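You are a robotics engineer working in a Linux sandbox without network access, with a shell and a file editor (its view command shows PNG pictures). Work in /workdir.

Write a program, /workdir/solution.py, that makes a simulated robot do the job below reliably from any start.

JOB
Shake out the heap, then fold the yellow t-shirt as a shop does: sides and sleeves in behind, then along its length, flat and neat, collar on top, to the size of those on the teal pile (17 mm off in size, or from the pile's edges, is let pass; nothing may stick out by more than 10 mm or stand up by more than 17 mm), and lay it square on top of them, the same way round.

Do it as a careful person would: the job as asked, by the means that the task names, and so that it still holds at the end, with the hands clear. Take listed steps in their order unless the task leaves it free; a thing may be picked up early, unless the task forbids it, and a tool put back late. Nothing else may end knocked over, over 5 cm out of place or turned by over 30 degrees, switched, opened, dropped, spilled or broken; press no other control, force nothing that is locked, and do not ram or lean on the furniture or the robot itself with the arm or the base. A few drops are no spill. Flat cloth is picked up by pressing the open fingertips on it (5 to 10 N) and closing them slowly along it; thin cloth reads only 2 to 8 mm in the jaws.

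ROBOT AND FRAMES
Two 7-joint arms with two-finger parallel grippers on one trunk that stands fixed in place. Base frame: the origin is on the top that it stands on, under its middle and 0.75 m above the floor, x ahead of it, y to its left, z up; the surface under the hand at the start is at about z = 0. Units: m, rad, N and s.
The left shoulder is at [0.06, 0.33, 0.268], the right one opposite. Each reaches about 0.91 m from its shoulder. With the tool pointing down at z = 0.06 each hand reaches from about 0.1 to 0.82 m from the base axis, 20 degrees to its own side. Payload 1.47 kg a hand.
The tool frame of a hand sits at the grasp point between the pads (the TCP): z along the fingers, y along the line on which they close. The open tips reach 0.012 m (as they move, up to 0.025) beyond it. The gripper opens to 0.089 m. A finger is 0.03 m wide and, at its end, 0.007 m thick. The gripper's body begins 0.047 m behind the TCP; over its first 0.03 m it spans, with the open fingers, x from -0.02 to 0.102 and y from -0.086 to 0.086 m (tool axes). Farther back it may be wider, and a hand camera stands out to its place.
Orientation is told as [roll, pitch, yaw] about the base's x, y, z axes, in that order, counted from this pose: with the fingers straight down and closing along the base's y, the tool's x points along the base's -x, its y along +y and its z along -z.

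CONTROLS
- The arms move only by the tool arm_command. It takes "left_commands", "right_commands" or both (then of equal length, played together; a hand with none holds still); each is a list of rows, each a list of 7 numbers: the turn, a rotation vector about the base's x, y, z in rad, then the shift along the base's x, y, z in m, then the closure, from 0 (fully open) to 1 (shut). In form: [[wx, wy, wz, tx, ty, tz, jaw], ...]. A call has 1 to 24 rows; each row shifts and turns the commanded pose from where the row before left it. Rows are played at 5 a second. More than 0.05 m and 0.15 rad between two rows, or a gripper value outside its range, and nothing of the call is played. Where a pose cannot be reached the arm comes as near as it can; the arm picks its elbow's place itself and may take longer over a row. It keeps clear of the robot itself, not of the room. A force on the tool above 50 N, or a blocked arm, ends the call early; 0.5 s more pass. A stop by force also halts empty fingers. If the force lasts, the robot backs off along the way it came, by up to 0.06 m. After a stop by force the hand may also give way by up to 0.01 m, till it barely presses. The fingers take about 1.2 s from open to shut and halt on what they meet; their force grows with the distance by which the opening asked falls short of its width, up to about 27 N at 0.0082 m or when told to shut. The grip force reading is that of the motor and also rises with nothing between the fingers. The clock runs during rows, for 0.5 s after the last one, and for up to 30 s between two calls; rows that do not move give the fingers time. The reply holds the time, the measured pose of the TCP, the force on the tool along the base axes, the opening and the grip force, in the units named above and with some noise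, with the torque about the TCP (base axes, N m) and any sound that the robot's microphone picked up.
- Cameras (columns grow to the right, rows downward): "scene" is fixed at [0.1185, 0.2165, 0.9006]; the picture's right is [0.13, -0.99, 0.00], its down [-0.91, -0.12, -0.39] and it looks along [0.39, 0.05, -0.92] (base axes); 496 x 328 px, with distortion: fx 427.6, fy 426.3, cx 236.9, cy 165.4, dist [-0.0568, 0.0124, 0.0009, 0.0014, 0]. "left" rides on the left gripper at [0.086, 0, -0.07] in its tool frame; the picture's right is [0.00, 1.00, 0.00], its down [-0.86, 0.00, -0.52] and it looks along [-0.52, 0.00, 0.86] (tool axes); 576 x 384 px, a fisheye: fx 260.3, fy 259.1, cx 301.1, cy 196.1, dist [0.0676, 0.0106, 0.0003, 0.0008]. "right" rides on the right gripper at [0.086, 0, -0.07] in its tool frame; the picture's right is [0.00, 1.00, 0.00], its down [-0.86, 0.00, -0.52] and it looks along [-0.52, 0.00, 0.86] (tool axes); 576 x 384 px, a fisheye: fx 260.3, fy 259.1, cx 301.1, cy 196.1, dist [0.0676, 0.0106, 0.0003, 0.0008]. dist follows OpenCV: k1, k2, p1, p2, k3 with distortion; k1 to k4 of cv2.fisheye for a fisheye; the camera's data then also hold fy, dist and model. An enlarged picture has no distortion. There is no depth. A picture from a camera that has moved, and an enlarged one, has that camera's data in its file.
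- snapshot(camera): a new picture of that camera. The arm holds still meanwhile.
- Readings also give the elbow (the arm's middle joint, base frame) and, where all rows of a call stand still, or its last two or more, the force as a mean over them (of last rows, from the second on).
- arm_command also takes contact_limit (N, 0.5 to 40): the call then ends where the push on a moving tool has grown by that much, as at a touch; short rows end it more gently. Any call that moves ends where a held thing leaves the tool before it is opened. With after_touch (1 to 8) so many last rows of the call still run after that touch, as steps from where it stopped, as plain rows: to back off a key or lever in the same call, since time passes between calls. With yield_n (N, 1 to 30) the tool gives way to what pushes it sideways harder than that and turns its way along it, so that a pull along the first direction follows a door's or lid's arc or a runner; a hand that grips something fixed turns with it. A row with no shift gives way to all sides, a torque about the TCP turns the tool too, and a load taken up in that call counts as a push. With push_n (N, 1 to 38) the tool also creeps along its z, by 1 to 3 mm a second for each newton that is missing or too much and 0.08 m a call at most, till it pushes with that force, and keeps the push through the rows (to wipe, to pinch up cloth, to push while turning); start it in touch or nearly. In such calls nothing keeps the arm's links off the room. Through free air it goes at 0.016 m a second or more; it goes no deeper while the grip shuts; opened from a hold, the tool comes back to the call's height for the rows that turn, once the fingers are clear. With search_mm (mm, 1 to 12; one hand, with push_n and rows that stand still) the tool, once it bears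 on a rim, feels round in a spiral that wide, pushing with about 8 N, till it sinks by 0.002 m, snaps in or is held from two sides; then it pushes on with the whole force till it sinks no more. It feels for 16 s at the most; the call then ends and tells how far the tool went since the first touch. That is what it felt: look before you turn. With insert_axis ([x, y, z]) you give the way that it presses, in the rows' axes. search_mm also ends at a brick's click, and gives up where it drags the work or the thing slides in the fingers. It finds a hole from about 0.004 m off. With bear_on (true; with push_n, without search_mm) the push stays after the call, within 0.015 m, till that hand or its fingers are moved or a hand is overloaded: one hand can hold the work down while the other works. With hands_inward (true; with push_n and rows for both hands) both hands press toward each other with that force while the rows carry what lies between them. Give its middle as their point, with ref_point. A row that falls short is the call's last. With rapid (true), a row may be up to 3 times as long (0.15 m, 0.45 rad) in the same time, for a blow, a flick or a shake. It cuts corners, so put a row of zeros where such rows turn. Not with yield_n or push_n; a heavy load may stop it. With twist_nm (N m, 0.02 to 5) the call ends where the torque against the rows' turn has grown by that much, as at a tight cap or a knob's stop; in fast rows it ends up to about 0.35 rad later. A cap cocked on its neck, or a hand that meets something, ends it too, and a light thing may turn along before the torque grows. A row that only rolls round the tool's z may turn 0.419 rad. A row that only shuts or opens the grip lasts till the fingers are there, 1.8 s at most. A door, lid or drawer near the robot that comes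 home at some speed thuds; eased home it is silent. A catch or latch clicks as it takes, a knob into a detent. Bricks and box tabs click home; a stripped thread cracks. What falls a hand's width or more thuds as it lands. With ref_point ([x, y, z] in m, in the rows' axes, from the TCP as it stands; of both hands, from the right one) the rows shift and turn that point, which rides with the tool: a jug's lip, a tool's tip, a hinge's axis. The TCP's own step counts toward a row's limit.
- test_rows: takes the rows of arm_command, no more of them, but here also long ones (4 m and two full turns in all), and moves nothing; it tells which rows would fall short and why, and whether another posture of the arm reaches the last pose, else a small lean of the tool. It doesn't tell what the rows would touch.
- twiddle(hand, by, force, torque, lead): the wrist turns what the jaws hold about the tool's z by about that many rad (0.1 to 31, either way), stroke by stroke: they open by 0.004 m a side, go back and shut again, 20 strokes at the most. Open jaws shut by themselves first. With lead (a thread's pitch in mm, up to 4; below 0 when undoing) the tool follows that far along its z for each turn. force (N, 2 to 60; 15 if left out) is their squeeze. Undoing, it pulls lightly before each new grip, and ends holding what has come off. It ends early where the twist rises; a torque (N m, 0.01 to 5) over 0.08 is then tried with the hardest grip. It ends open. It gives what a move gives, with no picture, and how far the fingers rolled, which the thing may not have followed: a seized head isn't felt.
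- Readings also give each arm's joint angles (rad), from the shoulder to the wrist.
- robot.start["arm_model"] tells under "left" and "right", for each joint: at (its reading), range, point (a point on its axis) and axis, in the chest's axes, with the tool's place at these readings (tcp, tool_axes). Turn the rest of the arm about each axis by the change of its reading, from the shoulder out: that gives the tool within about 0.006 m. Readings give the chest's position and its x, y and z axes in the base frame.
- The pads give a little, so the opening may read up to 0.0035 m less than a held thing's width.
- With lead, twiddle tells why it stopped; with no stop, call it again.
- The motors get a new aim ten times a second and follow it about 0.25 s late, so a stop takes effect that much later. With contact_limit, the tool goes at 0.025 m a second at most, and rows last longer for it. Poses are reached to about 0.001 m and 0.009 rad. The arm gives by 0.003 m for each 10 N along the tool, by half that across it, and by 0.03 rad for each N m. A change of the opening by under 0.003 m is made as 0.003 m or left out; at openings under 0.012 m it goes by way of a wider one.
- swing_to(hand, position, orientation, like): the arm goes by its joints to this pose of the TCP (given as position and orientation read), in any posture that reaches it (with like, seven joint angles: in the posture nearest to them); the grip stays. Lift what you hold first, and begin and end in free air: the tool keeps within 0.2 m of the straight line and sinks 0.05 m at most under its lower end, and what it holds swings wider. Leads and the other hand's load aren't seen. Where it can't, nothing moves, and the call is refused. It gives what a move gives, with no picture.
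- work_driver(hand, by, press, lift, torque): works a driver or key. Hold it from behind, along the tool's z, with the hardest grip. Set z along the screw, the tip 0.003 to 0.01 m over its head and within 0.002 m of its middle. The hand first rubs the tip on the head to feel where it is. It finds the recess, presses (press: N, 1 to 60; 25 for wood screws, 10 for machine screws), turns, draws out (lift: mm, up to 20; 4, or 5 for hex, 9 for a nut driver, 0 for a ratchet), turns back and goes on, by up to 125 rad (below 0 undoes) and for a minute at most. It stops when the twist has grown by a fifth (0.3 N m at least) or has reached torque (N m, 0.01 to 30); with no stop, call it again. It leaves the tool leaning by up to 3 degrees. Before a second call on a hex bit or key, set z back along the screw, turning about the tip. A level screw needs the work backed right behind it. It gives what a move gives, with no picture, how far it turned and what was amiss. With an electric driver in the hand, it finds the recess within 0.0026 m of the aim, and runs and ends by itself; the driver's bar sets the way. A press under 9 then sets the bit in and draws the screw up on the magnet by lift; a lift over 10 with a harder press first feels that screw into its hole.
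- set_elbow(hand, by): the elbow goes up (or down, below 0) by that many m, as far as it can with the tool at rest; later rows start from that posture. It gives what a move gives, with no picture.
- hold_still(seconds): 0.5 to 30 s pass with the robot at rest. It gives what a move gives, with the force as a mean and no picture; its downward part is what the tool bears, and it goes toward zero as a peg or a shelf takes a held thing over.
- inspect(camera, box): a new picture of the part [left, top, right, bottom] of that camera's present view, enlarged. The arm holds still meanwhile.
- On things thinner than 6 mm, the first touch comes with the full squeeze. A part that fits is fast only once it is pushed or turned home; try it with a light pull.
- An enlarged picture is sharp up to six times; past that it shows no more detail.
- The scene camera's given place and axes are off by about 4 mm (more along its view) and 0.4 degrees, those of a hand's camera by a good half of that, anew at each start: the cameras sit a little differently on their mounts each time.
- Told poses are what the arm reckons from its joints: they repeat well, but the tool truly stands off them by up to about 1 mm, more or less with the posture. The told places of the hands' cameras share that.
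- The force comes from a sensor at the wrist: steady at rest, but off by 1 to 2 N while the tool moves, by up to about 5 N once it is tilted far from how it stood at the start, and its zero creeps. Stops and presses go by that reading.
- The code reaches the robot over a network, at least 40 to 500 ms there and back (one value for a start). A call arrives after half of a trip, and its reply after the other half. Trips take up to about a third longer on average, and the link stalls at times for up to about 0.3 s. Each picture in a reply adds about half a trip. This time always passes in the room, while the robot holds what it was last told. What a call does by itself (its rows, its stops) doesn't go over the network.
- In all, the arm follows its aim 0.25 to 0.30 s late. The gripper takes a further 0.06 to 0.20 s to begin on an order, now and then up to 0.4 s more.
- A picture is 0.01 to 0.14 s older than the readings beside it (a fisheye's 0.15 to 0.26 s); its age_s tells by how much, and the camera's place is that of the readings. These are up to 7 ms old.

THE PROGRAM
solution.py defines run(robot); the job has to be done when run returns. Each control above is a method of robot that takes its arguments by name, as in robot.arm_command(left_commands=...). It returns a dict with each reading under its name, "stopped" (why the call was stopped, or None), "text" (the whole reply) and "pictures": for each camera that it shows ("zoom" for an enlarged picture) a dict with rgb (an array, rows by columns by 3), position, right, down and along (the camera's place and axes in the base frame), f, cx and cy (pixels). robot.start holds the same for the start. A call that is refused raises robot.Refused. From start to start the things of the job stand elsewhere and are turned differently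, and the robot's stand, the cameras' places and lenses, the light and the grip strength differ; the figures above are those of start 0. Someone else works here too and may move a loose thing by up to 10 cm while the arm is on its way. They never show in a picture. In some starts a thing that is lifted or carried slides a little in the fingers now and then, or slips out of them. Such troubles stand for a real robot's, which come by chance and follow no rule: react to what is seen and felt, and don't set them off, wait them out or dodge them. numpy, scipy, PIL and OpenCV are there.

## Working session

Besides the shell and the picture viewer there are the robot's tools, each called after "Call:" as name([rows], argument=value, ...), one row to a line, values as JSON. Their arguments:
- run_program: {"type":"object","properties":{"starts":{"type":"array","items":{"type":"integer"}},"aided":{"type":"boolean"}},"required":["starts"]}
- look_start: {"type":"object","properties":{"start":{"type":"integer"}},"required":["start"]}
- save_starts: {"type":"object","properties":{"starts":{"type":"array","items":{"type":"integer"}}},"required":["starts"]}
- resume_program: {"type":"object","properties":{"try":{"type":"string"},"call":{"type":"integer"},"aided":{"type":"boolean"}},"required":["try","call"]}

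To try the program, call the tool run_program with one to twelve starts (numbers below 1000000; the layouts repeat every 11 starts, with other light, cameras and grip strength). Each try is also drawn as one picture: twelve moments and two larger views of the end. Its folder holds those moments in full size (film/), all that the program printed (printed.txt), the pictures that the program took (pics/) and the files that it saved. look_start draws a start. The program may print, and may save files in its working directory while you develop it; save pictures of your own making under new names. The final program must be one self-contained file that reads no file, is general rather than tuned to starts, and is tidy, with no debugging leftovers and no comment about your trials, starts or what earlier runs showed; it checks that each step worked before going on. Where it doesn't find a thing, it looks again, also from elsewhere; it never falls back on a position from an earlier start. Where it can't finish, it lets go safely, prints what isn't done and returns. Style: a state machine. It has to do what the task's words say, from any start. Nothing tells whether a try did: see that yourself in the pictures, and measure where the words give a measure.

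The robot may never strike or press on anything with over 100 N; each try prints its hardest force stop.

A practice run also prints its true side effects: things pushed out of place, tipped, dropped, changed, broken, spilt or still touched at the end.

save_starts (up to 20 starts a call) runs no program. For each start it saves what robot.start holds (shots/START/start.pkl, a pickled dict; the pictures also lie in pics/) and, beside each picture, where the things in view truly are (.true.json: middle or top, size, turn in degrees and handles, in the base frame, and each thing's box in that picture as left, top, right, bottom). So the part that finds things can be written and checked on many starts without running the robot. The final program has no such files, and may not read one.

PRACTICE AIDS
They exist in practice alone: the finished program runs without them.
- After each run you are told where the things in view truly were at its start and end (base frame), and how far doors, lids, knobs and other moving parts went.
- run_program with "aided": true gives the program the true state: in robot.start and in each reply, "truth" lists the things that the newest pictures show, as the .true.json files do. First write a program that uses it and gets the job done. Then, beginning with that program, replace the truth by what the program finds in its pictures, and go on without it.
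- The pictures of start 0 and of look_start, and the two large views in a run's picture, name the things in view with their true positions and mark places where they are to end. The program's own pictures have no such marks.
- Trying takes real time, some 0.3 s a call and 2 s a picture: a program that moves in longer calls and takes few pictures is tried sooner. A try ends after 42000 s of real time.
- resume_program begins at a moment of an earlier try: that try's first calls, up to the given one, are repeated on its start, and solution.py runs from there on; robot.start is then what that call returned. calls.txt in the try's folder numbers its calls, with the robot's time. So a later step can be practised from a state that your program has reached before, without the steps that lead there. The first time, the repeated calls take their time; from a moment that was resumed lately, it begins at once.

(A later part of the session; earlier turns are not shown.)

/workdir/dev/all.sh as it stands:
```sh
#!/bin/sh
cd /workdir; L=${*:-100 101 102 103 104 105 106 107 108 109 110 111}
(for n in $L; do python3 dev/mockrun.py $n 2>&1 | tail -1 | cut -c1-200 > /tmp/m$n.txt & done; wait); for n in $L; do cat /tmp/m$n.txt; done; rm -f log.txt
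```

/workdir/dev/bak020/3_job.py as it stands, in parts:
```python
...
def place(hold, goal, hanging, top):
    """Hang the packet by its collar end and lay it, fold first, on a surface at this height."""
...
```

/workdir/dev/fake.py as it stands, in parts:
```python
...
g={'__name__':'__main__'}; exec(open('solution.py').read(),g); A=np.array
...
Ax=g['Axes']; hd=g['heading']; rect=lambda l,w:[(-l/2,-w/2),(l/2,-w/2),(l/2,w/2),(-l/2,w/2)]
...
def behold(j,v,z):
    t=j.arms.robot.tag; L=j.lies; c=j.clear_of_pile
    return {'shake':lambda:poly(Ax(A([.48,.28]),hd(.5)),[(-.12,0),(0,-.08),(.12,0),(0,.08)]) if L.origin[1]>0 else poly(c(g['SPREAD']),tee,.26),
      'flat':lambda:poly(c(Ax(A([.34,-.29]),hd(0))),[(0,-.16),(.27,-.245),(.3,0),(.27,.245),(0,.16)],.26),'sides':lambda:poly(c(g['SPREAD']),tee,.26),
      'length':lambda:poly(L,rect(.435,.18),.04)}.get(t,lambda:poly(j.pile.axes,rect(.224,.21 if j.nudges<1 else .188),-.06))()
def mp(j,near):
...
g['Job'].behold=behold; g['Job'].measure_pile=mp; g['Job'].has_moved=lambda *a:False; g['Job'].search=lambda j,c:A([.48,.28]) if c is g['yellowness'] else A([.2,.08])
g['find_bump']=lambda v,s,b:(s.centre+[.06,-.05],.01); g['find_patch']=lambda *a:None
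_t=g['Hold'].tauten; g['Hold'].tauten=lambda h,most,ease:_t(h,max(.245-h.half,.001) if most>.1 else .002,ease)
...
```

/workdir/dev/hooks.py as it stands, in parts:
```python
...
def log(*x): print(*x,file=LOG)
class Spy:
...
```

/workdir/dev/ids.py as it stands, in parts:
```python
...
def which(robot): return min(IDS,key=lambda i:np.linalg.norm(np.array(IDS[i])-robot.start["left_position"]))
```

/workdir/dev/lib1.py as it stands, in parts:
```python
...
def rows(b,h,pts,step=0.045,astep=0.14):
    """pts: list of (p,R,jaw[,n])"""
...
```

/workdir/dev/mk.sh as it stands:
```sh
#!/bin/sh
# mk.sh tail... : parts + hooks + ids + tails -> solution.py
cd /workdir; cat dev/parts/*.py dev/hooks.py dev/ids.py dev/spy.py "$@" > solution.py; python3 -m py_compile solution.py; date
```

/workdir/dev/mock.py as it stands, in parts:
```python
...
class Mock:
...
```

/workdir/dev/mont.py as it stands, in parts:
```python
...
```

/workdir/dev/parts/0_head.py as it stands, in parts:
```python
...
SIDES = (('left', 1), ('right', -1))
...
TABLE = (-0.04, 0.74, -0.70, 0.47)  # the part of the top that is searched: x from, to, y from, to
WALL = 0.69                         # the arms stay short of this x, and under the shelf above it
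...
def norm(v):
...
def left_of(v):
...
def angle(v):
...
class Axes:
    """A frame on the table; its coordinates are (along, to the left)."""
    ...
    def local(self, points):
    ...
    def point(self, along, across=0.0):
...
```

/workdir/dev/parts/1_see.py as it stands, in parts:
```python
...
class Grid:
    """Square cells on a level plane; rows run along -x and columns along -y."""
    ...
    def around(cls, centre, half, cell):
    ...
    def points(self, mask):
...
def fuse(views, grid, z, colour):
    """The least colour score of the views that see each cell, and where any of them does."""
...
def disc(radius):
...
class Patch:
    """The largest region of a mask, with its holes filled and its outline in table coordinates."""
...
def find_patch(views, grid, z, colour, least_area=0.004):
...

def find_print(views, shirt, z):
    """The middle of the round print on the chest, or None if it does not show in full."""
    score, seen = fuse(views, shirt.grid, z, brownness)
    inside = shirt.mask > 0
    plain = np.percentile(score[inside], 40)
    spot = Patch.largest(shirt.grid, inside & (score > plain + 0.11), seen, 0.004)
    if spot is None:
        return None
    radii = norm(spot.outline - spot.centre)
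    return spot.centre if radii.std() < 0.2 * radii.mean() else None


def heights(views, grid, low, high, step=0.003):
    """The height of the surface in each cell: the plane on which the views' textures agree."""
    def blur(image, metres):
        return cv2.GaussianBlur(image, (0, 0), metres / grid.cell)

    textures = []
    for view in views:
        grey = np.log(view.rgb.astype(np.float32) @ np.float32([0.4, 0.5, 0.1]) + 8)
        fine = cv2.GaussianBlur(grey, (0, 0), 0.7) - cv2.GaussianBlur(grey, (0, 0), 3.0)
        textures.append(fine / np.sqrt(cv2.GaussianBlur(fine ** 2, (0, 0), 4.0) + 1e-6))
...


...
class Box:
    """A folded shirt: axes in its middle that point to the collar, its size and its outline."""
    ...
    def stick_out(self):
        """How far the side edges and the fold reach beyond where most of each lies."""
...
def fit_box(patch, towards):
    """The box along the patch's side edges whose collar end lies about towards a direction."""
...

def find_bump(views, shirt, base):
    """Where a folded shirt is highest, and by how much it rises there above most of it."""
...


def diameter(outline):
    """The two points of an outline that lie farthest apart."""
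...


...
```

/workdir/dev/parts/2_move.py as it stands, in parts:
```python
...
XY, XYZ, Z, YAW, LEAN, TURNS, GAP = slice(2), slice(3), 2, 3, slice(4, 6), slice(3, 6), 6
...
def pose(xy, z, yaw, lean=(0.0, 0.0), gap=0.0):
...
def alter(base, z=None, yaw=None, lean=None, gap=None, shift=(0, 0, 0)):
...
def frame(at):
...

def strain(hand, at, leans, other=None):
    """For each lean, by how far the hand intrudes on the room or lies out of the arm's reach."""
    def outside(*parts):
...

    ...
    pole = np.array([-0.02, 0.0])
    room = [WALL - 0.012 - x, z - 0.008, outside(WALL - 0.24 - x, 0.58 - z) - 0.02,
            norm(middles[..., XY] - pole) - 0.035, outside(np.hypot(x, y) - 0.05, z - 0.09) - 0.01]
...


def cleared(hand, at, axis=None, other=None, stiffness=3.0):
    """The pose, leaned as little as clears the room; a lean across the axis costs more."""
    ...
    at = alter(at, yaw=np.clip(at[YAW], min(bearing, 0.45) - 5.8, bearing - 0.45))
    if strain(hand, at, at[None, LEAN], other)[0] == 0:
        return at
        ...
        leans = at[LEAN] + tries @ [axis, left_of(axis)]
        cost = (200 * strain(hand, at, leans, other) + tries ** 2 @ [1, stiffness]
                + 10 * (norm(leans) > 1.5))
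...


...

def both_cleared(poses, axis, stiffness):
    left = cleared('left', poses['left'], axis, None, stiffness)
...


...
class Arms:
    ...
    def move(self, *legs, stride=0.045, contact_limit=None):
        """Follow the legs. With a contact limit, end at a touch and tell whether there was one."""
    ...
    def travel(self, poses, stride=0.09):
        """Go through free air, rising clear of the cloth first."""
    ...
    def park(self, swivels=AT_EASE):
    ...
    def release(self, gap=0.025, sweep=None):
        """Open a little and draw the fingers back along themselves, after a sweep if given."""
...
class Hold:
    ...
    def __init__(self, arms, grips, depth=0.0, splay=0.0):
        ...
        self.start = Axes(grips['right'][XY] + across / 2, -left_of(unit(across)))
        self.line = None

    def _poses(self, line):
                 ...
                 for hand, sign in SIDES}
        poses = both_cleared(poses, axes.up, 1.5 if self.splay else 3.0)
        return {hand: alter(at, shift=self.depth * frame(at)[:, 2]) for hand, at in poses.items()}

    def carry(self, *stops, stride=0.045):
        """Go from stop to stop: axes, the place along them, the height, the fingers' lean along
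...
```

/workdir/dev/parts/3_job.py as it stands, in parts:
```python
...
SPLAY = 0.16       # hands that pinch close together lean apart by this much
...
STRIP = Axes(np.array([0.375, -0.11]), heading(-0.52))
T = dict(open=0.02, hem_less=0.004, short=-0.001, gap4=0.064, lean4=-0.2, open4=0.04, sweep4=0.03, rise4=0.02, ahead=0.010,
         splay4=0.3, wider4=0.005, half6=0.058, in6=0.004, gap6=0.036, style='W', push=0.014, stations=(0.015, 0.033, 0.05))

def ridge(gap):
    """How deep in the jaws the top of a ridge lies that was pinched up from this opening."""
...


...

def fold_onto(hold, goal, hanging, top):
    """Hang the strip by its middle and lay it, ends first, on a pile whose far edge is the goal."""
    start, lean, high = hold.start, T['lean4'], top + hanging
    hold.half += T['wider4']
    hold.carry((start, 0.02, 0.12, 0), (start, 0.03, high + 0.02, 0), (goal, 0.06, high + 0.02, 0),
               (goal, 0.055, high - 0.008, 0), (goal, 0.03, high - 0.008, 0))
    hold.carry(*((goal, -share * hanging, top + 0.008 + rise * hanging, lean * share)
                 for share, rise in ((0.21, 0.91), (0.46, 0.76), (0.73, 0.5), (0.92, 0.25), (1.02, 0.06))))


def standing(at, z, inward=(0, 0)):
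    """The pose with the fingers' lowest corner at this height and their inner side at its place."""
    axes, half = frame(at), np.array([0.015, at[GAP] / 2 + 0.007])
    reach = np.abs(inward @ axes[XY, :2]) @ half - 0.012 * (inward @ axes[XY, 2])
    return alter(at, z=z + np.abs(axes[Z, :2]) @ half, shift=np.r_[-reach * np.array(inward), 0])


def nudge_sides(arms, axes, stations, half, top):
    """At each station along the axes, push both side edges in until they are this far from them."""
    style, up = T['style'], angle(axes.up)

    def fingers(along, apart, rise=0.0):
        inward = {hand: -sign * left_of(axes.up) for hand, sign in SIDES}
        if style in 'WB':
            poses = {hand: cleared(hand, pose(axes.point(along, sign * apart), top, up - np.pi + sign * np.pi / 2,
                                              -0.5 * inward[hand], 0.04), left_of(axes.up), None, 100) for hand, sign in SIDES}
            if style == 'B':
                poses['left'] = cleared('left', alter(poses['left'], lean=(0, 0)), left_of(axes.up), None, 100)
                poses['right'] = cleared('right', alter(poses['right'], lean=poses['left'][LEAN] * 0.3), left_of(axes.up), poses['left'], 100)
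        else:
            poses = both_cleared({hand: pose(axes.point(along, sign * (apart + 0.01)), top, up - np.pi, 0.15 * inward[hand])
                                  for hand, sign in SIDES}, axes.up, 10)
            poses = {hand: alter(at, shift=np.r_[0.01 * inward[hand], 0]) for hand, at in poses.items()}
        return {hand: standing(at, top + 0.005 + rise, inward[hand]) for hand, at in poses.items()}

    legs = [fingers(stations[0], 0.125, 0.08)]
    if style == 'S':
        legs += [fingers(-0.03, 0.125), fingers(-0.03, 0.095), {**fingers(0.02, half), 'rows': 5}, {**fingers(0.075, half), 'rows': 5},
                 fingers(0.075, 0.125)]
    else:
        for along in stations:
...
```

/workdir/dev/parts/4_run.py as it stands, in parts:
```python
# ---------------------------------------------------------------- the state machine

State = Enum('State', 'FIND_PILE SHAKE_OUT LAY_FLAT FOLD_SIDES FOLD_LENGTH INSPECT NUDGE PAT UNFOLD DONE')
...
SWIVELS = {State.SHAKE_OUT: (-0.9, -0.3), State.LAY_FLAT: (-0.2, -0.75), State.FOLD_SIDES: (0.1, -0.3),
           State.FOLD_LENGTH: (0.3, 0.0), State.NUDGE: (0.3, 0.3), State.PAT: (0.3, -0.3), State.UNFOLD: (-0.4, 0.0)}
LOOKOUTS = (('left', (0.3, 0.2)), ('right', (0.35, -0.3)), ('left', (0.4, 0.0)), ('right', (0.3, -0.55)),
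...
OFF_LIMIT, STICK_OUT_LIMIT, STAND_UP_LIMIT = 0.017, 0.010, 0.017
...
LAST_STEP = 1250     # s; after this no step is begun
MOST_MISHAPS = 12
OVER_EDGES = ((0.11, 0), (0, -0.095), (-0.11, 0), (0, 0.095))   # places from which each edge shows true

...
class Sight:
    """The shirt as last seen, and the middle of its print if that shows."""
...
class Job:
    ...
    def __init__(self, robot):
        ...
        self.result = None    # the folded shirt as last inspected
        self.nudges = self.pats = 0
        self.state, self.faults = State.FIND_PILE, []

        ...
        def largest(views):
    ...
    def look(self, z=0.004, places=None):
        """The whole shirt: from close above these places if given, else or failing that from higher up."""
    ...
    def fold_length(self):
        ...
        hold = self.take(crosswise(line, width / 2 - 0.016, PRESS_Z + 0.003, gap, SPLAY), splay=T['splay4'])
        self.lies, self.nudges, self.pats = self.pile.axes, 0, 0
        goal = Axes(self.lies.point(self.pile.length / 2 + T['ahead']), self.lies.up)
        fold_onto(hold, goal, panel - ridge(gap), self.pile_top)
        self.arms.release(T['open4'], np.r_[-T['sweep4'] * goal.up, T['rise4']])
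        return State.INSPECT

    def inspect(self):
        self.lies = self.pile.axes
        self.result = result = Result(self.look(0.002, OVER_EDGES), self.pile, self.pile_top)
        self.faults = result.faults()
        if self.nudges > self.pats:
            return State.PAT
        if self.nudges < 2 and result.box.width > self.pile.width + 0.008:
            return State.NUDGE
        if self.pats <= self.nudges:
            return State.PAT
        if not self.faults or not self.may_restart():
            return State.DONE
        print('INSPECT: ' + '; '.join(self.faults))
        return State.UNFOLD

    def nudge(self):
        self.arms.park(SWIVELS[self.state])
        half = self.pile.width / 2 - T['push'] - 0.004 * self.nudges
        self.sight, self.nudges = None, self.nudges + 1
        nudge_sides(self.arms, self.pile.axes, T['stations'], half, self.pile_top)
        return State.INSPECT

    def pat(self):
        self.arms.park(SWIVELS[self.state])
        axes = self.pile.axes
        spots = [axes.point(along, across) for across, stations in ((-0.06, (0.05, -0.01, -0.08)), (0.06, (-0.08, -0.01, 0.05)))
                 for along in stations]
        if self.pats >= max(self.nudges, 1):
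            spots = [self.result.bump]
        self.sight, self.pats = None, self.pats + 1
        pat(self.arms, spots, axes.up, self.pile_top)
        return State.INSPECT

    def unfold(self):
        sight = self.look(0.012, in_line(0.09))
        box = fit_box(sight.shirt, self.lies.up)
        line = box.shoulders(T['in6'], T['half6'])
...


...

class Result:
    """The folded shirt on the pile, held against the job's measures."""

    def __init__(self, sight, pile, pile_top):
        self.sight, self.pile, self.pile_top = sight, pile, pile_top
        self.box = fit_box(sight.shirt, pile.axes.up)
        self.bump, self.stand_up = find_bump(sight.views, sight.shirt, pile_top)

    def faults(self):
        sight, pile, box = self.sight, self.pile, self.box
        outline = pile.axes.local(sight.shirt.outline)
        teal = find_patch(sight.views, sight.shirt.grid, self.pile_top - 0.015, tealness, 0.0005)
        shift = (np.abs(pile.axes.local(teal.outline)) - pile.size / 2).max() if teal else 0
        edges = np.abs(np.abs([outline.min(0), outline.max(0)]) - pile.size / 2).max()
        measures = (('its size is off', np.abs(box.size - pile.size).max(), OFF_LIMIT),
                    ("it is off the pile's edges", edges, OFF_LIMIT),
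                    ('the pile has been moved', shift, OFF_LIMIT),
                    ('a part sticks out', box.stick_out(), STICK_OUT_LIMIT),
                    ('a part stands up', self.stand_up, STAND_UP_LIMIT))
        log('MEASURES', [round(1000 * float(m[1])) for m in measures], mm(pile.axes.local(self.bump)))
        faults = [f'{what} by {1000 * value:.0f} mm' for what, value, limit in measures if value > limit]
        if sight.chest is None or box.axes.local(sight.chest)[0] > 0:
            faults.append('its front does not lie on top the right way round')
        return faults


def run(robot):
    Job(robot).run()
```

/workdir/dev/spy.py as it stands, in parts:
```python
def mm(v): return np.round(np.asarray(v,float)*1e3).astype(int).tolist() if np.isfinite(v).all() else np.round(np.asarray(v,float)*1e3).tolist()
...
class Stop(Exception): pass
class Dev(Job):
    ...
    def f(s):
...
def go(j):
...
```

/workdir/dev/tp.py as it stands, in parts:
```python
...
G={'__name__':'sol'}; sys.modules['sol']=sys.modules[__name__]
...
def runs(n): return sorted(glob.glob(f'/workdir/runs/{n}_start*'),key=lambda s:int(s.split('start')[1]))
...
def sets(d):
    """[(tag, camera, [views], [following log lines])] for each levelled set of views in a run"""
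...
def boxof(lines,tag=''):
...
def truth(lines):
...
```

View /workdir/runs/023_start100/film.png

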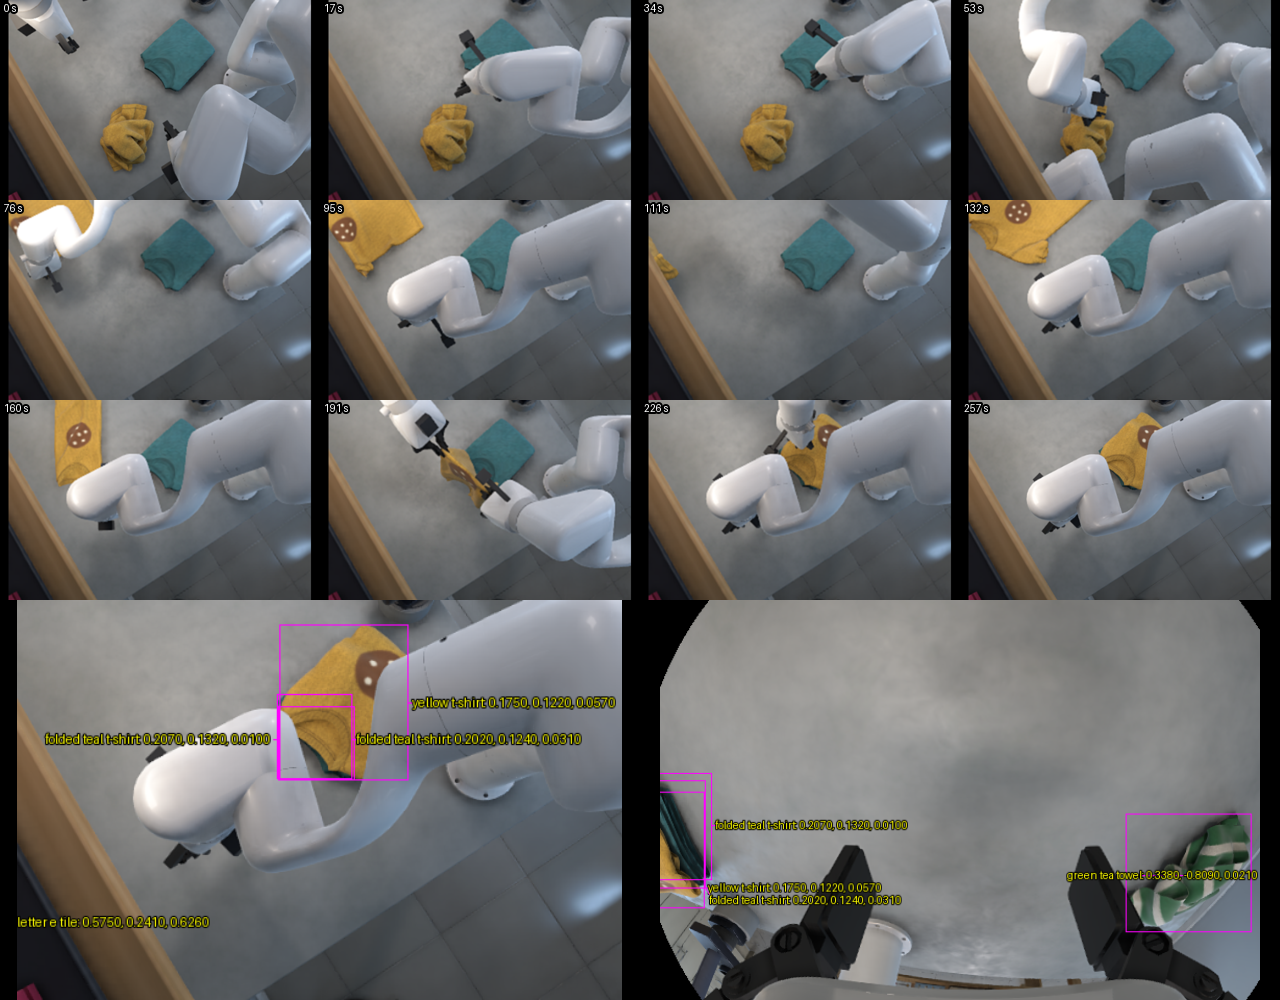

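```bash
cd /workdir; cat > dev/lay.py <<'E'
"""lay.py N..: planned rows of the lay: leans and the lowest ball over the pile"""
import sys; sys.path.insert(0,'dev')
exec(open('dev/fake.py').read()); S0=g['Spy'].__init__; P0=g['Arms']._play; V=os.environ.get('V')
for n in map(int,sys.argv[1:]):
    rng=np.random.default_rng(n); m=Mock(n,False); rows=[]
    def init(s,r): S0(s,r); m.spy=s
    g['Spy'].__init__=init
    def play(a,track,hands,o): rows.extend((m.spy.tag,r) for r in track); P0(a,track,hands,o)
    g['Arms']._play=play
    with contextlib.redirect_stdout(io.StringIO()): g['run'](m)
    P=[t for t in m.start['truth'] if t['name'].startswith('folded')][0]; ax=Ax(A(P['centre'][:2]),hd(np.radians(P['yaw']+90))); W={}; last=None
    for tag,r in rows:
        o=''
        for h in('left','right'):
            q=r[h]; c,rad=g['balls'](h,q,q[None,4:6]); c=c[0]; e=np.maximum(np.c_[np.abs(ax.local(c[:,:2]))-[.115,.095],c[:,2]-(.072 if tag in('nudge','pat','end') or tag=='length' and q[6]<.05 else .042)],0); d=np.linalg.norm(e,axis=1)-rad
            if d.min()<W.get((tag,h),(9,))[0]: W[tag,h]=(d.min(),d.argmin())
            o+=' %s %s z%.0f lean(%.2f %.2f) yaw %.2f d%.0f#%d'%(h[0],np.round(ax.local(q[:2])*1e3).astype(int),q[2]*1e3,q[4:6]@ax.up,q[4:6]@g['left_of'](ax.up),q[3]-g['angle'](ax.up),d.min()*1e3,d.argmin())
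        if V and tag=='length' and r['left'][6]<.05 and np.abs(ax.local(r['left'][:2])).max()<.17 and o!=last: print(o); last=o
    print(n,*['%s %s %.0f#%d;'%(t,h[0],d*1e3,k) for (t,h),(d,k) in W.items() if d<.02])
E
V=1 python3 dev/lay.py 100 | cut -c1-150 | tail -22
```

```text
 l [69 96] z215 lean(-0.14 -0.58) yaw -4.80 d194#1 r [ 56 -64] z215 lean(-0.02 0.60) yaw -4.80 d175#2
 l [45 98] z200 lean(-0.19 -0.56) yaw -4.80 d174#1 r [ 31 -62] z200 lean(-0.04 0.61) yaw -4.80 d160#2
 l [27 99] z183 lean(-0.31 -0.52) yaw -4.80 d147#1 r [ 13 -61] z183 lean(-0.06 0.61) yaw -4.80 d145#2
 l [  9 101] z166 lean(-0.44 -0.48) yaw -4.80 d119#1 r [ -5 -59] z166 lean(-0.08 0.61) yaw -4.80 d130#2
 l [ -9 102] z148 lean(-0.57 -0.44) yaw -4.80 d91#1 r [-23 -58] z148 lean(-0.09 0.61) yaw -4.80 d115#2
 l [-21 103] z132 lean(-0.66 -0.40) yaw -4.80 d66#1 r [-35 -57] z132 lean(-0.11 0.61) yaw -4.80 d100#1
 l [-34 104] z115 lean(-0.75 -0.37) yaw -4.80 d42#1 r [-48 -55] z115 lean(-0.12 0.61) yaw -4.80 d82#1
 l [-47 105] z99 lean(-0.84 -0.34) yaw -4.80 d18#1 r [-60 -54] z99 lean(-0.13 0.61) yaw -4.80 d64#1
 l [-56 106] z80 lean(-0.88 -0.29) yaw -4.80 d1#1 r [-70 -54] z80 lean(-0.14 0.61) yaw -4.80 d45#1
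 l [-66 107] z61 lean(-0.92 -0.24) yaw -4.80 d-3#1 r [-80 -53] z61 lean(-0.15 0.62) yaw -4.80 d25#1
 l [-66 107] z61 lean(-0.92 -0.24) yaw -4.79 d-2#1 r [-80 -53] z61 lean(-0.15 0.62) yaw -4.79 d25#1
 l [-66 107] z61 lean(-0.92 -0.24) yaw -4.80 d-3#1 r [-80 -53] z61 lean(-0.15 0.62) yaw -4.80 d25#1
 l [-66 107] z61 lean(-0.92 -0.24) yaw -4.79 d-2#1 r [-80 -53] z61 lean(-0.15 0.62) yaw -4.79 d25#1
 l [-66 107] z61 lean(-0.92 -0.24) yaw -4.80 d-3#1 r [-80 -53] z61 lean(-0.15 0.62) yaw -4.80 d25#1
 l [-74 108] z66 lean(-0.96 -0.22) yaw -4.80 d-4#1 r [-87 -52] z66 lean(-0.15 0.62) yaw -4.80 d30#1
 l [-81 108] z71 lean(-1.01 -0.20) yaw -4.80 d-4#1 r [-95 -51] z71 lean(-0.15 0.62) yaw -4.80 d35#1
 l [-89 109] z76 lean(-1.01 -0.15) yaw -4.80 d-6#1 r [-102  -51] z76 lean(-0.15 0.62) yaw -4.80 d40#1
 l [-96 110] z81 lean(-1.05 -0.12) yaw -4.80 d-6#1 r [-110  -50] z81 lean(-0.15 0.62) yaw -4.80 d45#1
 l [-83 113] z94 lean(-1.01 -0.15) yaw -4.80 d1#1 r [-108  -60] z98 lean(-0.15 0.62) yaw -4.80 d63#1
 l [-70 116] z107 lean(-1.00 -0.18) yaw -4.80 d13#1 r [-105  -69] z114 lean(-0.15 0.62) yaw -4.80 d81#1
 l [-57 120] z120 lean(-0.92 -0.24) yaw -4.80 d34#1 r [-103  -79] z131 lean(-0.18 0.58) yaw -4.80 d99#1
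100 length l -6#1;
```

```bash
cd /workdir; cat > /tmp/hc.py <<'E'
import sys; sys.path.insert(0,'dev')
from tp import *
from multiprocessing import Pool
def one(d):
    S=sets(d); o=d[-3:]; pt=[float(l.split()[2]) for l in open(d+'/log.txt') if l.startswith('BOX pile')][-1]
    for t,c,V,L in S:
        if t!='end': continue
        P=find_patch(V,Grid(*TABLE),pt+.002,yellowness); g=Grid.around(P.centre,0.15,0.0015)
        m=find_patch(V,g,pt+.002,yellowness).mask; ins=cv2.erode(m,disc(8))>0; H=heights(V,g,pt-.01,pt+.08); h=(H[ins]-pt)*1e3
        o+=' | t%.0f %.0f/%.0f/%.0f'%(truth(L)[1]*1e3-42,np.median(h),np.percentile(h,98),np.percentile(h,99.7))
        o+=''.join('P' if find_print(V[k:k+1],P,pt+.02) is not None else '-' for k in (0,2))
    return o
with Pool(4) as p: print('\n'.join(p.map(one,runs('023'))))
E
python3 /tmp/hc.py
```

```text
100 | t48 29/46/47PP | t41 25/40/41PP
101 | t42 24/38/62PP | t33 20/32/33PP | t33 20/33/34PP | t31 20/30/31PP
102 | t40 29/39/41PP | t41 30/41/43PP | t34 24/33/34PP | t34 27/35/37PP | t33 24/33/35PP | t29 24/30/31PP
103 | t42 27/43/44-- | t42 26/42/42PP | t36 25/38/38-- | t34 26/36/37--
104 | t45 32/43/44PP | t38 27/38/38PP
105 | t52 34/55/56-- | t44 26/45/47PP
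106 | t47 24/43/44PP | t46 26/43/44PP | t33 23/32/33PP | t38 24/35/36PP | t31 23/30/31PP | t30 22/29/30PP
107 | t42 25/40/40PP | t42 26/41/42PP | t36 20/34/35PP | t36 22/36/37PP | t34 20/33/34PP | t33 20/29/30PP
108 | t45 30/41/41PP | t45 31/41/42PP | t34 26/33/34-- | t33 24/31/31PP
109 | t40 30/41/43PP | t56 36/56/57PP | t41 28/41/42PP | t41 28/39/40PP | t37 26/36/36PP | t34 25/33/34PP
110 | t46 30/45/46PP | t49 30/48/49PP | t38 24/39/39PP | t36 24/36/37PP
111 | t43 29/41/43PP | t43 29/42/44PP | t39 23/32/37PP | t39 23/35/35PP | t38 23/32/36PP | t31 23/30/32PP
```

```bash
cd /workdir; mkdir -p dev/bak023; cp dev/parts/*.py dev/bak023/; python3 - <<'E'
def sub(p,*pairs):
    s=open(p).read()
    for a,b in pairs:
        assert a in s,a
        s=s.replace(a,b)
    open(p,'w').write(s)
def cut(p,a,b,new):
    s=open(p).read(); i=s.index(a); j=s.index(b,i) if b else len(s); open(p,'w').write(s[:i]+new+s[j:])
p='dev/parts/2_move.py'
sub(p,("def strain(hand, at, leans, other=None):","def strain(hand, at, leans, other=None, floor=0.0):"),("z - 0.008, outside(WALL","z - floor - 0.008, outside(WALL"),
 ("def cleared(hand, at, axis=None, other=None, stiffness=3.0):","def cleared(hand, at, axis=None, other=None, stiffness=3.0, floor=0.0):"),
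 ("at[None, LEAN], other)[0] == 0","at[None, LEAN], other, floor)[0] == 0"),("strain(hand, at, leans, other) + tries","strain(hand, at, leans, other, floor) + tries"),
 ("both_cleared(poses, axes.up, 1.5 if self.splay else 3.0)","both_cleared(poses, axes.up, 1.5 if self.splay else 3.0, self.floor)"),
 ("        self.line = None\n","        self.line, self.floor = None, 0.0\n"))
cut(p,"def both_cleared(","# ------",'''def both_cleared(poses, axis, stiffness, floor=0.0):
    left = cleared('left', poses['left'], axis, None, stiffness, floor)
    right = cleared('right', poses['right'], axis, left, stiffness, floor)
    return {'left': cleared('left', left, axis, right, stiffness, floor), 'right': right}


''')
p='dev/parts/3_job.py'
cut(p,"T = dict(","def ridge(",'''T = dict(open=0.016, hem_less=0.008, short=0.002, gap4=0.064, ahead=0.008, splay4=0.45, xt=-0.017, push=0.02,
         half6=0.058, in6=0.004, gap6=0.036)


''')
cut(p,"def fold_onto(","def unfold(",'''def fold_onto(hold, goal, hanging, top):
    """Hang the strip by its middle and lay it, ends first, on a pile whose far edge is the goal."""
    start, touch, xt = hold.start, top + hanging, T['xt']
    hold.half += 0.005
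    hold.carry((start, 0.02, 0.12, 0), (start, 0.03, touch + 0.025, 0), (goal, xt + 0.05, touch + 0.025, 0))
    hold.carry((goal, xt + 0.025, touch + 0.02, 0), (goal, xt - 0.03, touch - 0.04, 0), stride=0.016)
    hold.splay, hold.floor = SPLAY, top + 0.015
    hold.carry(*((goal, -share * hanging, top + 0.008 + rise * hanging, -0.2 * share)
                 for share, rise in ((0.7, 0.47), (0.9, 0.25), (1.02, 0.06))))


def standing(at, z, inward=(0, 0)):
    """The pose with the fingers' lowest corner at this height and their inner side at its place."""
    axes, half = frame(at), np.array([0.015, at[GAP] / 2 + 0.007])
    reach = np.abs(inward @ axes[XY, :2]) @ half - 0.012 * (inward @ axes[XY, 2])
    return alter(at, z=z + np.abs(axes[Z, :2]) @ half, shift=np.r_[-reach * np.array(inward), 0])


def nudge(arms, hand, axes, outside, inside, top):
    """Push the edge on the hand's side in, from one distance from the axes to the other.

    The fingers lean over the edge, so that its fold cannot give way upwards."""
    sign = dict(SIDES)[hand]
    outward = sign * left_of(axes.up)

    def fingers(along, across, z=top + 0.005):
        at = pose(axes.point(along, sign * across), top, angle(axes.up) - np.pi + sign * np.pi / 2,
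                  0.5 * outward, 0.04)
        return {hand: standing(cleared(hand, at, outward, None, 100), z, -outward)}

    legs = []
    for along in (-0.018, 0, 0.018):
        tight = fingers(along, inside)
        legs += [fingers(along, outside), {**tight, 'rows': 4}, tight, {**fingers(along, outside), 'rows': 2}]
    arms.travel(fingers(-0.018, outside, top + 0.085))
    arms.move(*legs, fingers(0.018, outside, top + 0.085))


def pat(arms, spots, up, top):
    """Press lightly on each of these spots of a folded shirt."""
    downs = [standing(cleared('right', pose(spot, top, angle(up) - np.pi, gap=0.026)), top + 0.011)
             for spot in spots]
    arms.travel({'right': alter(downs[0], z=0.14)})
    legs = []
    for at in downs:
        over, near = ({'right': alter(at, shift=(0, 0, rise))} for rise in (0.045, 0.012))
        legs += [over, near, {'right': at, 'rows': 2}, {'right': at}, over]
    arms.move(*legs)


''')
p='dev/parts/1_see.py'
cut(p,"def find_print(","def heights(",'''def find_print(views, shirt, z, uneven=0.2):
    """The middle of the print on the chest, or None if it does not show about round."""
    score, seen = fuse(views, shirt.grid, z, brownness)
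    inside = shirt.mask > 0
    plain = np.percentile(score[inside], 40)
    spot = Patch.largest(shirt.grid, inside & (score > plain + 0.11), seen, 0.004)
    if spot is None:
        return None
    radii = norm(spot.outline - spot.centre)
    return spot.centre if radii.std() < uneven * radii.mean() else None


''')
cut(p,"def find_bump(","def diameter(",'''def relief(views, shirt, base):
    """Points all over a folded shirt, and how thick it is there."""
    grid = Grid.around(shirt.centre, 0.15, 0.0015)
    inside = cv2.erode(find_patch(views, grid, base, yellowness).mask, disc(9)) > 0
    surface = cv2.morphologyEx(heights(views, grid, base - 0.01, base + 0.08), cv2.MORPH_OPEN, disc(3))
    return grid.points(inside), surface[inside] - base


''')
p='dev/parts/4_run.py'
sub(p,("        self.nudges = self.pats = 0\n","        self.touches = []     # the states that have tidied it since it was laid down\n"),
 ("self.lies, self.nudges, self.pats = self.pile.axes, 0, 0","self.lies, self.touches = self.pile.axes, []"),
 ("self.arms.release(T['open4'], np.r_[-T['sweep4'] * goal.up, T['rise4']])","self.arms.release(0.04, np.r_[-0.03 * goal.up, 0.02])"),
 ("MOST_MISHAPS = 12\n","MOST_MISHAPS, MOST_TOUCHES = 12, 6\nFLAT = 0.033         # a shirt that is nowhere thicker than this needs no patting\n"))
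cut(p,"    def inspect(","    def unfold(",'''    def inspect(self):
        self.lies = self.pile.axes
        self.result = result = Result(self.look(0.002, OVER_EDGES), self.pile, self.pile_top)
        self.faults = result.faults()
        if result.on_pile() and len(self.touches) < MOST_TOUCHES:
            wide, high = bool(result.bulges()), result.peak > FLAT
            if wide and not (high and self.touches[-1:] == [State.NUDGE]):
                return State.NUDGE
            if high:
                return State.PAT
        if not self.faults or not self.may_restart():
            return State.DONE
        print('INSPECT: ' + '; '.join(self.faults))
        return State.UNFOLD

    def nudge(self):
        axes, edge = self.pile.axes, self.pile.width / 2
        depth = T['push'] + 0.003 * self.touches.count(State.NUDGE)
        self.touch()
        for hand, (along, beyond) in self.result.bulges().items():
            self.arms.park(SWIVELS[self.state])
            nudge(self.arms, hand, Axes(axes.point(along), axes.up), edge + beyond + 0.015, edge - depth,
                  self.pile_top)
        return State.INSPECT

    def pat(self):
        self.touch()
        self.arms.park(SWIVELS[self.state])
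        pat(self.arms, self.result.bumps(), self.pile.axes.up, self.pile_top)
        return State.INSPECT

    def touch(self):
        self.sight = None
        self.touches.append(self.state)

''')
cut(p,"class Result:","def run(robot)",'''class Result:
    """The folded shirt on the pile, held against the job's measures."""

    def __init__(self, sight, pile, pile_top):
        self.sight, self.pile, self.pile_top = sight, pile, pile_top
        self.box = fit_box(sight.shirt, pile.axes.up)
        self.outline = pile.axes.local(sight.shirt.outline)
        self.off_edges = np.abs(np.abs([self.outline.min(0), self.outline.max(0)]) - pile.size / 2).max()
        self.points, self.thickness = relief(sight.views, sight.shirt, pile_top)
        self.usual, self.peak = np.percentile(self.thickness, (50, 99))

    def on_pile(self):
        return self.off_edges < 2.5 * OFF_LIMIT

    def bulges(self):
        """For the hand on each side that is too wide: where along the pile, and by how much."""
        along, across = self.outline.T
        found = {}
        for hand, sign in SIDES:
            beyond = sign * across - self.pile.width / 2
            most = beyond.max()
            if most > 0.011 or (most > 0.004 and self.box.width > self.pile.width + 0.009):
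                found[hand] = np.clip(along[beyond > most - 0.004].mean(), -0.04, 0.055), most
        return found

    def bumps(self):
        """The highest places, a pat's breadth apart and well inside the pile's edges."""
        left, spots, inner = self.thickness.copy(), [], self.pile.size / 2 - 0.03
        while left.max() > FLAT - 0.004 and len(spots) < 8:
            spot = self.points[left.argmax()]
            left[norm(self.points - spot) < 0.04] = 0
            spots.append(self.pile.axes.point(*np.clip(self.pile.axes.local(spot), -inner, inner)))
        return spots

    def faults(self):
        sight, pile, box = self.sight, self.pile, self.box
        teal = find_patch(sight.views, sight.shirt.grid, self.pile_top - 0.015, tealness, 0.0005)
        shift = (np.abs(pile.axes.local(teal.outline)) - pile.size / 2).max() if teal else 0
        measures = (('its size is off', np.abs(box.size - pile.size).max(), OFF_LIMIT),
                    ("it is off the pile's edges", self.off_edges, OFF_LIMIT),
                    ('the pile has been moved', shift, OFF_LIMIT),
                    ('a part sticks out', box.stick_out(), STICK_OUT_LIMIT),
                    ('a part stands up', self.peak - self.usual, STAND_UP_LIMIT))
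        log('MEASURES', [round(1000 * float(m[1])) for m in measures], 'peak', mm(self.peak))
        faults = [f'{what} by {1000 * value:.0f} mm' for what, value, limit in measures if value > limit]
        chest = find_print(sight.views[2:3], sight.shirt, self.pile_top + self.usual, 0.4)
        if chest is None or box.axes.local(chest)[0] > 0:
            faults.append('its front does not lie on top the right way round')
        return faults


''')
sub('dev/fake.py',("rect(.224,.21 if j.nudges<1 else .188)","rect(.224,.21 if not j.touches else .188)"),
 ("g['find_bump']=lambda v,s,b:(s.centre+[.06,-.05],.01);","RC=[0]\ndef _rel(v,s,b):\n    RC[0]+=1; P=s.grid.points(s.mask)[::20]; return P,(.02+rng.random(len(P))*.02 if RC[0]%3 else np.full(len(P),.02))\ng['relief']=_rel; g['find_print']=lambda v,s,*a:s.centre-[.05,0];"))
E
cat > dev/m9.py <<'E'


class J(Dev):
    def may_restart(s): return False
    def before(s,tag):
        if s.arms.time>560: raise Stop('time')
def run(robot):
    i=(which(robot)-100)%12
    T.update(xt=(-0.002,-0.017,-0.032)[i%3],**(dict(),dict(splay4=0.6,open=0.01),dict(hem_less=0.014,open=0.012),dict(splay4=0.6,hem_less=0.004))[i//3])
    log('variant',i,T); go(J(Spy(robot)))
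E
sh dev/mk.sh dev/m9.py; sh dev/all.sh; for n in "100 101 102" "103 105 106" "107 109 110"; do python3 dev/lay.py $n & done; wait; V=1 python3 dev/lay.py 100 | cut -c1-150 | tail -12 | awk 'NR%3==1'
```

```text
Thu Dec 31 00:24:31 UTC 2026
100 236 sw 0.064
101 339 sw 0.064 nudge right fore pole -0.009;
102 380 sw 0.066 nudge right fore pole -0.010;
103 255 sw 0.073 shake arms fore/wrist -0.002; shake arms fore/axis -0.002;
104 347 sw 0.065 nudge right fore pole -0.034;
105 262 sw 0.065
106 389 sw 0.067 nudge right fore pole -0.036;
107 357 sw 0.064
108 253 sw 0.067
109 358 sw 0.070
110 388 sw 0.065
111 404 sw 0.065 nudge right fore pole -0.056; end right fore pole -0.029;
103
105 length l 16#1;
106 length l 15#1;
100 length l -5#1;
101
102
107
109
110
 l [-65 107] z61 lean(-0.62 0.25) yaw -4.79 d-5#1 r [-79 -53] z61 lean(-0.19 0.18) yaw -4.79 d37#1
 l [-65 107] z61 lean(-0.62 0.25) yaw -4.80 d-5#1 r [-79 -53] z61 lean(-0.19 0.18) yaw -4.80 d37#1
 l [-88 109] z76 lean(-0.66 0.30) yaw -4.80 d4#1 r [-101  -51] z76 lean(-0.19 0.18) yaw -4.80 d52#1
 l [-76 102] z114 lean(-0.62 0.25) yaw -4.80 d48#1 r [-103  -56] z120 lean(-0.19 0.18) yaw -4.80 d96#1
```

```bash
cd /workdir; TAGS=nudge ONLY=nudge python3 dev/swv.py 104 106 111 2>&1 | grep -v "^ *\[" | cut -c1-330 & (TAGS=nudge ONLY=nudge python3 dev/swv.py 100 105 109 110 2>&1 | grep -v "^ *\[" | cut -c1-330); wait
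```

```text
nudge best -0.3 -1.2 arms 0.076 l lim 0.39 jump 0.23 room 0.100 wind 0.6 r lim 0.06 jump 0.26 room 0.087 wind 1.2 | L [ 0.   0.   0.   0.1  0.   0.   0.  -0.5 -0.5] R [ 0.1 -0.  -0.2 -0.4 -0.4 -1.  -1.  -1.  -1. ]
   left lim [ 0.25  0.3   0.35  0.39  0.46  0.56  0.4   0.15 -0.1 ] jump [0.23 0.23 0.24 0.23 0.23 0.22 0.2  0.21 0.21] room [ 0.11  0.11  0.11  0.1   0.08  0.06  0.02 -0.02 -0.02] wind [1.57 1.24 0.92 0.61 0.83 1.32 1.34 1.43 1.51]
   right lim [ 0.06  0.   -0.08 -0.22 -0.21  0.61  0.65  0.43  0.2 ] jump [0.26 0.3  0.3  0.34 0.3  0.32 0.23 0.24 0.25] room [ 0.09  0.09  0.09  0.02 -0.01 -0.04 -0.05 -0.06 -0.07] wind [1.2  0.9  0.6  0.32 0.63 1.1  1.52 1.71 1.83]
nudge best -0.3 0.3 arms 0.072 l lim 0.45 jump 0.27 room 0.101 wind 0.6 r lim 0.27 jump 0.36 room 0.015 wind 1.0 | L [ 0.3  0.3  0.3  0.3  0.3  0.3  0.3 -0.2 -0.7] R [-0.4 -0.4 -0.5 -0.7 -0.8  0.3 -0.5 -1.  -1. ]
   left lim [ 0.24  0.26  0.32  0.45  0.53  0.56  0.43  0.2  -0.01] jump [0.27 0.27 0.26 0.27 0.29 0.29 0.22 0.23 0.23] room [ 0.11  0.11  0.11  0.1   0.07  0.04  0.03 -0.01 -0.03] wind [1.57 1.24 0.92 0.61 0.82 1.29 1.34 1.39 1.47]
   right lim [-0.22 -0.24 -0.29 -0.38 -0.41  0.27  0.54  0.62  0.36] jump [0.24 0.28 0.28 0.27 0.44 0.36 0.21 0.22 0.23] room [ 0.09  0.12  0.14  0.13  0.08  0.01 -0.02 -0.04 -0.05] wind [1.2  0.9  0.6  0.3  1.9  0.97 1.45 1.69 1.83]
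```

```bash
cd /workdir; cat > dev/ed.py <<'E'
def sub(p,*pairs):
    p='/workdir/dev/'+p; s=open(p).read()
    for a,b in pairs:
        assert a in s,a
        s=s.replace(a,b)
    open(p,'w').write(s)
def cut(p,a,b,new):
    p='/workdir/dev/'+p; s=open(p).read(); i=s.index(a); j=s.index(b,i) if b else len(s); open(p,'w').write(s[:i]+new+s[j:])
E
python3 - <<'E'
import sys; sys.path.insert(0,'dev')
from ed import *
sub('parts/3_job.py',("def nudge(arms, hand, axes,","def nudge(arms, sign, axes,"),("Push the edge on the hand's side in,","Push the left (+1) or right (-1) edge in,"),("    sign = dict(SIDES)[hand]\n",""),
 ("{hand: standing(cleared(hand, at, outward, None, 100), z, -outward)}","{'left': standing(cleared('left', at, outward, None, 100), z, -outward)}"))
sub('parts/4_run.py',("for hand, (along, beyond) in self.result.bulges().items():","for sign, along, beyond in self.result.bulges():"),("nudge(self.arms, hand, Axes","nudge(self.arms, sign, Axes"),
 ("For the hand on each side that is too wide: where along the pile, and by how much.","Each side that is too wide: its sign, where along the pile, and by how much."),
 ("found = {}\n        for hand, sign in SIDES:","found = []\n        for sign in (-1, 1):"),("found[hand] = np.clip(along[beyond > most - 0.004].mean(), -0.04, 0.055), most","found.append((sign, np.clip(along[beyond > most - 0.004].mean(), -0.04, 0.055), most))"),
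 ("State.NUDGE: (0.3, 0.3)","State.NUDGE: (0.0, 0.0)"))
sub('fake.py',("rect(.224,.21 if not j.touches else .188)","[(-.112,-.09),(.04,-.105),(.112,-.09),(.112,.09),(.04,.105),(-.112,.09)] if len(j.touches)<3 else rect(.224,.188)"))
E
sh dev/mk.sh dev/m9.py; for s in "100 104 106" "102 103 109" "105 110 107"; do TAGS=nudge ONLY=nudge python3 dev/swv.py $s 2>&1 | grep -v "^ *\[" | grep -v "right lim"| cut -c1-230 & done; wait; sh dev/all.sh
```

```text
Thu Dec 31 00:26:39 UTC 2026
nudge best -0.6 0.0 arms 0.271 l lim 0.32 jump 0.69 room 0.128 wind 1.8 r lim 1.09 jump 0.00 room 0.271 wind 0.2 | L [-0.3  0.1  0.5  0.2 -0.2 -0.4 -0.4 -0.3 -0.4] R [0.4 0.4 0.4 0.5 0.5 0.4 0.4 0.4 0.4]
   left lim [-0.11  0.21  0.32  0.34  0.41  0.6   0.6   0.27  0.1 ] jump [0.96 0.83 0.69 0.8  0.97 1.04 1.05 0.98 0.98] room [ 0.14  0.12  0.13  0.13  0.11  0.06  0.03  0.01 -0.01] wind [2.46 1.8  1.8  1.83 1.93 1.98 2.   2.61 2.7
nudge best 0.3 0.0 arms 0.283 l lim 0.56 jump 0.34 room 0.051 wind 1.3 r lim 1.15 jump 0.00 room 0.271 wind 0.2 | L [-0.4 -0.2  0.3  0.3  0.5  0.9  0.5 -0.2 -0.7] R [0.9 0.9 0.9 0.9 0.9 0.9 0.9 0.9 0.8]
   left lim [-0.2  -0.05  0.22  0.23  0.3   0.56  0.42  0.2  -0.01] jump [0.9  0.91 0.73 0.57 0.42 0.34 0.36 0.56 0.44] room [ 0.11  0.06  0.06  0.06  0.06  0.05  0.02 -0.01 -0.03] wind [1.54 2.5  1.2  0.82 0.82 1.29 1.34 1.39 1.4
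nudge best 0.3 0.0 arms 0.306 l lim 0.54 jump 0.55 room 0.057 wind 1.3 r lim 1.15 jump 0.00 room 0.271 wind 0.2 | L [ 0.2  0.3  0.3  0.4  0.6  0.8  0.8 -0.2 -0.5] R [0.8 0.8 0.8 0.8 0.8 0.8 0.8 0.8 0.8]
   left lim [0.18 0.21 0.23 0.27 0.37 0.54 0.5  0.26 0.03] jump [0.64 0.76 0.76 0.74 0.65 0.55 0.45 0.56 0.56] room [ 0.11  0.11  0.09  0.08  0.08  0.06  0.03 -0.01 -0.02] wind [1.56 1.24 1.03 0.94 0.81 1.3  1.35 1.4  1.48]
100 346 sw 0.064
101 331 sw 0.064
102 347 sw 0.066 nudge left jump -0.243;
103 370 sw 0.073 shake arms fore/wrist -0.002; shake arms fore/axis -0.002; nudge left jump -0.051;
104 347 sw 0.065
105 363 sw 0.065
106 359 sw 0.067 nudge left jump -0.101;
107 337 sw 0.064
108 341 sw 0.067
109 357 sw 0.070
110 371 sw 0.065
111 369 sw 0.065 nudge left f2 ownbase -0.008;
```

```bash
cd /workdir; for n in 102 106 111; do python3 dev/mv.py $n | grep nudge | cut -c1-170 | head -4; done; grep -n "jump" dev/mock.py | cut -c1-260
```

```text
nudge 162 {'left unreachable': np.float64(-0.005), 'left jump': np.float64(-0.243)} [ 0.33 -0.04  0.16] [-1.65  0.19  2.55  2.67 -0.11  0.14 -0.09] [ 0.46 -0.42  0.2 ] [-
nudge 169 {'left jump': np.float64(-0.101)} [ 0.26 -0.    0.07] [ 1.09 -0.06  0.06  2.76  0.94  0.07 -1.05] [ 0.46 -0.42  0.2 ] [-0.22 -0.16  0.    2.31 -0.    0.99 -0.52
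nudge 206 {'left f2 ownbase': np.float64(-0.008)} [0.11 0.26 0.16] [ 0.13 -0.83  1.15  2.76  0.26  1.75  2.15] [ 0.46 -0.42  0.19] [-0.22 -0.16  0.    2.31  0.    0.99 -0
nudge 207 {'left f2 ownbase': np.float64(-0.008)} [0.15 0.26 0.08] [-0.   -0.78  1.27  2.9   0.44  1.33  2.25] [ 0.46 -0.42  0.19] [-0.22 -0.16  0.    2.31  0.    0.99 -0
50:        s.jump=np.abs(q-s.q[h]).max()
67:                mg=np.minimum(q-s.K[h].lim[:,0],s.K[h].lim[:,1]-q); mg[3]+=0.12; note(h+' j%d'%(mg.argmin()+1),mg.min(),0.25); note(h+' jump',0.9*m**0.5-s.jump,0)
```

```bash
cd /workdir; python3 - <<'E'
import sys; sys.path.insert(0,'dev')
from ed import *
sub('parts/3_job.py',("0.5 * outward, 0.04)","0.2 * outward, 0.04)"))
sub('parts/4_run.py',("State.NUDGE: (0.0, 0.0)","State.NUDGE: (0.3, 0.0)"))
E
sh dev/mk.sh dev/m9.py; for s in "100 104 106" "102 103 109" "105 110 107"; do ONLY=nudge python3 dev/swv.py $s 2>&1 | cut -c1-180 & done; wait; sh dev/all.sh
```

```text
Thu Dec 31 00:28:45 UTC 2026
nudge best 0.3 0.0 arms 0.267 l lim 0.51 jump 0.32 room 0.088 wind 1.3 r lim 1.15 jump 0.00 room 0.271 wind 0.2 | L [ 0.3  0.4  0.6  0.8  0.8  0.8  0.7 -0.3 -0.5] R [0.8 0.8 0.8 0.
nudge best 0.3 0.0 arms 0.223 l lim 0.56 jump 0.37 room 0.100 wind 1.2 r lim 1.09 jump 0.00 room 0.271 wind 0.2 | L [ 0.5  0.6  0.7  0.8  0.9  0.9  0.8  0.  -0.3] R [0.9 0.9 0.9 0.
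nudge best 0.3 0.0 arms 0.226 l lim 0.54 jump 0.39 room 0.084 wind 1.3 r lim 1.15 jump 0.00 room 0.271 wind 0.2 | L [ 0.5  0.6  0.7  0.8  0.8  0.8  0.7 -0.2 -0.7] R [0.8 0.8 0.8 0.
100 342 sw 0.064
101 335 sw 0.064
102 347 sw 0.066
103 380 sw 0.073 shake arms fore/wrist -0.002; shake arms fore/axis -0.002;
104 359 sw 0.065
105 377 sw 0.065
106 363 sw 0.067
107 353 sw 0.064
108 351 sw 0.067
109 356 sw 0.070
110 392 sw 0.065
111 386 sw 0.065 nudge left f2 ownbase -0.007;
```

```bash
cd /workdir; cat > /tmp/rs.py <<'E'
import sys; sys.path.insert(0,'dev')
from tp import *
G['log']=lambda *a:None; G['mm']=lambda v:0
from multiprocessing import Pool
def one(d):
    S=sets(d); o=d[-3:]; pt=[float(l.split()[2]) for l in open(d+'/log.txt') if l.startswith('BOX pile')][-1]
    ax=[boxof(s[3]) for s in S if s[0].startswith('pile') and boxof(s[3])][-1]; pile=Box(ax,.227,.188,.9,None); E=[s for s in S if s[0]=='end']
    for t,c,V,L in (E[0],E[-1]):
        r=Result(Sight(V,find_patch(V,Grid(*TABLE),pt+.002,yellowness),None),pile,pt)
        o+=' | t%.0f pk%.0f n%d '%(truth(L)[1]*1e3-42,r.peak*1e3,len(r.bumps()))+str([(s,round(a*1e3),round(b*1e3)) for s,a,b in r.bulges()])+str([f[4:14] for f in r.faults()])
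    return o
with Pool(4) as p: print('\n'.join(p.map(one,runs('023'))))
E
python3 /tmp/rs.py
```

```text
100 | t48 pk47 n8 []['rt stands '] | t41 pk40 n8 [][]
101 | t42 pk38 n8 []['size is of', 's off the '] | t31 pk30 n1 []['size is of', 's off the ']
102 | t40 pk40 n8 [(-1, 39, 9), (1, 46, 21)]['size is of', 's off the ', 'rt sticks '] | t29 pk30 n2 [(1, 33, 12)]['size is of', 's off the ']
103 | t42 pk44 n8 [(-1, 55, 16)][] | t34 pk37 n8 [(-1, 55, 11)][]
104 | t45 pk44 n8 [][] | t38 pk38 n8 []['size is of']
105 | t52 pk56 n8 []['rt stands ', 'front does'] | t44 pk46 n8 []['rt stands ']
106 | t47 pk43 n8 [(-1, 30, 6), (1, 37, 19)]['size is of', 's off the ', 'rt sticks ', 'rt stands '] | t30 pk29 n1 [(-1, 2, 5), (1, 38, 12)]['size is of']
107 | t42 pk40 n8 [(-1, 22, 6), (1, 41, 13)]['size is of'] | t33 pk30 n2 []['size is of']
108 | t45 pk41 n8 [(-1, 55, 5), (1, 25, 8)]['rt sticks '] | t33 pk31 n5 [][]
109 | t40 pk41 n8 [(-1, 46, 12), (1, 43, 17)]['size is of', 's off the '] | t34 pk34 n3 [(-1, 55, 22), (1, 55, 11)]['size is of', 's off the ']
110 | t46 pk46 n8 [(-1, 18, 10), (1, 51, 8)][] | t36 pk36 n8 [][]
111 | t43 pk42 n8 [(-1, 48, 12), (1, 29, 6)]['size is of', 'rt sticks '] | t31 pk31 n2 []['size is of']
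```

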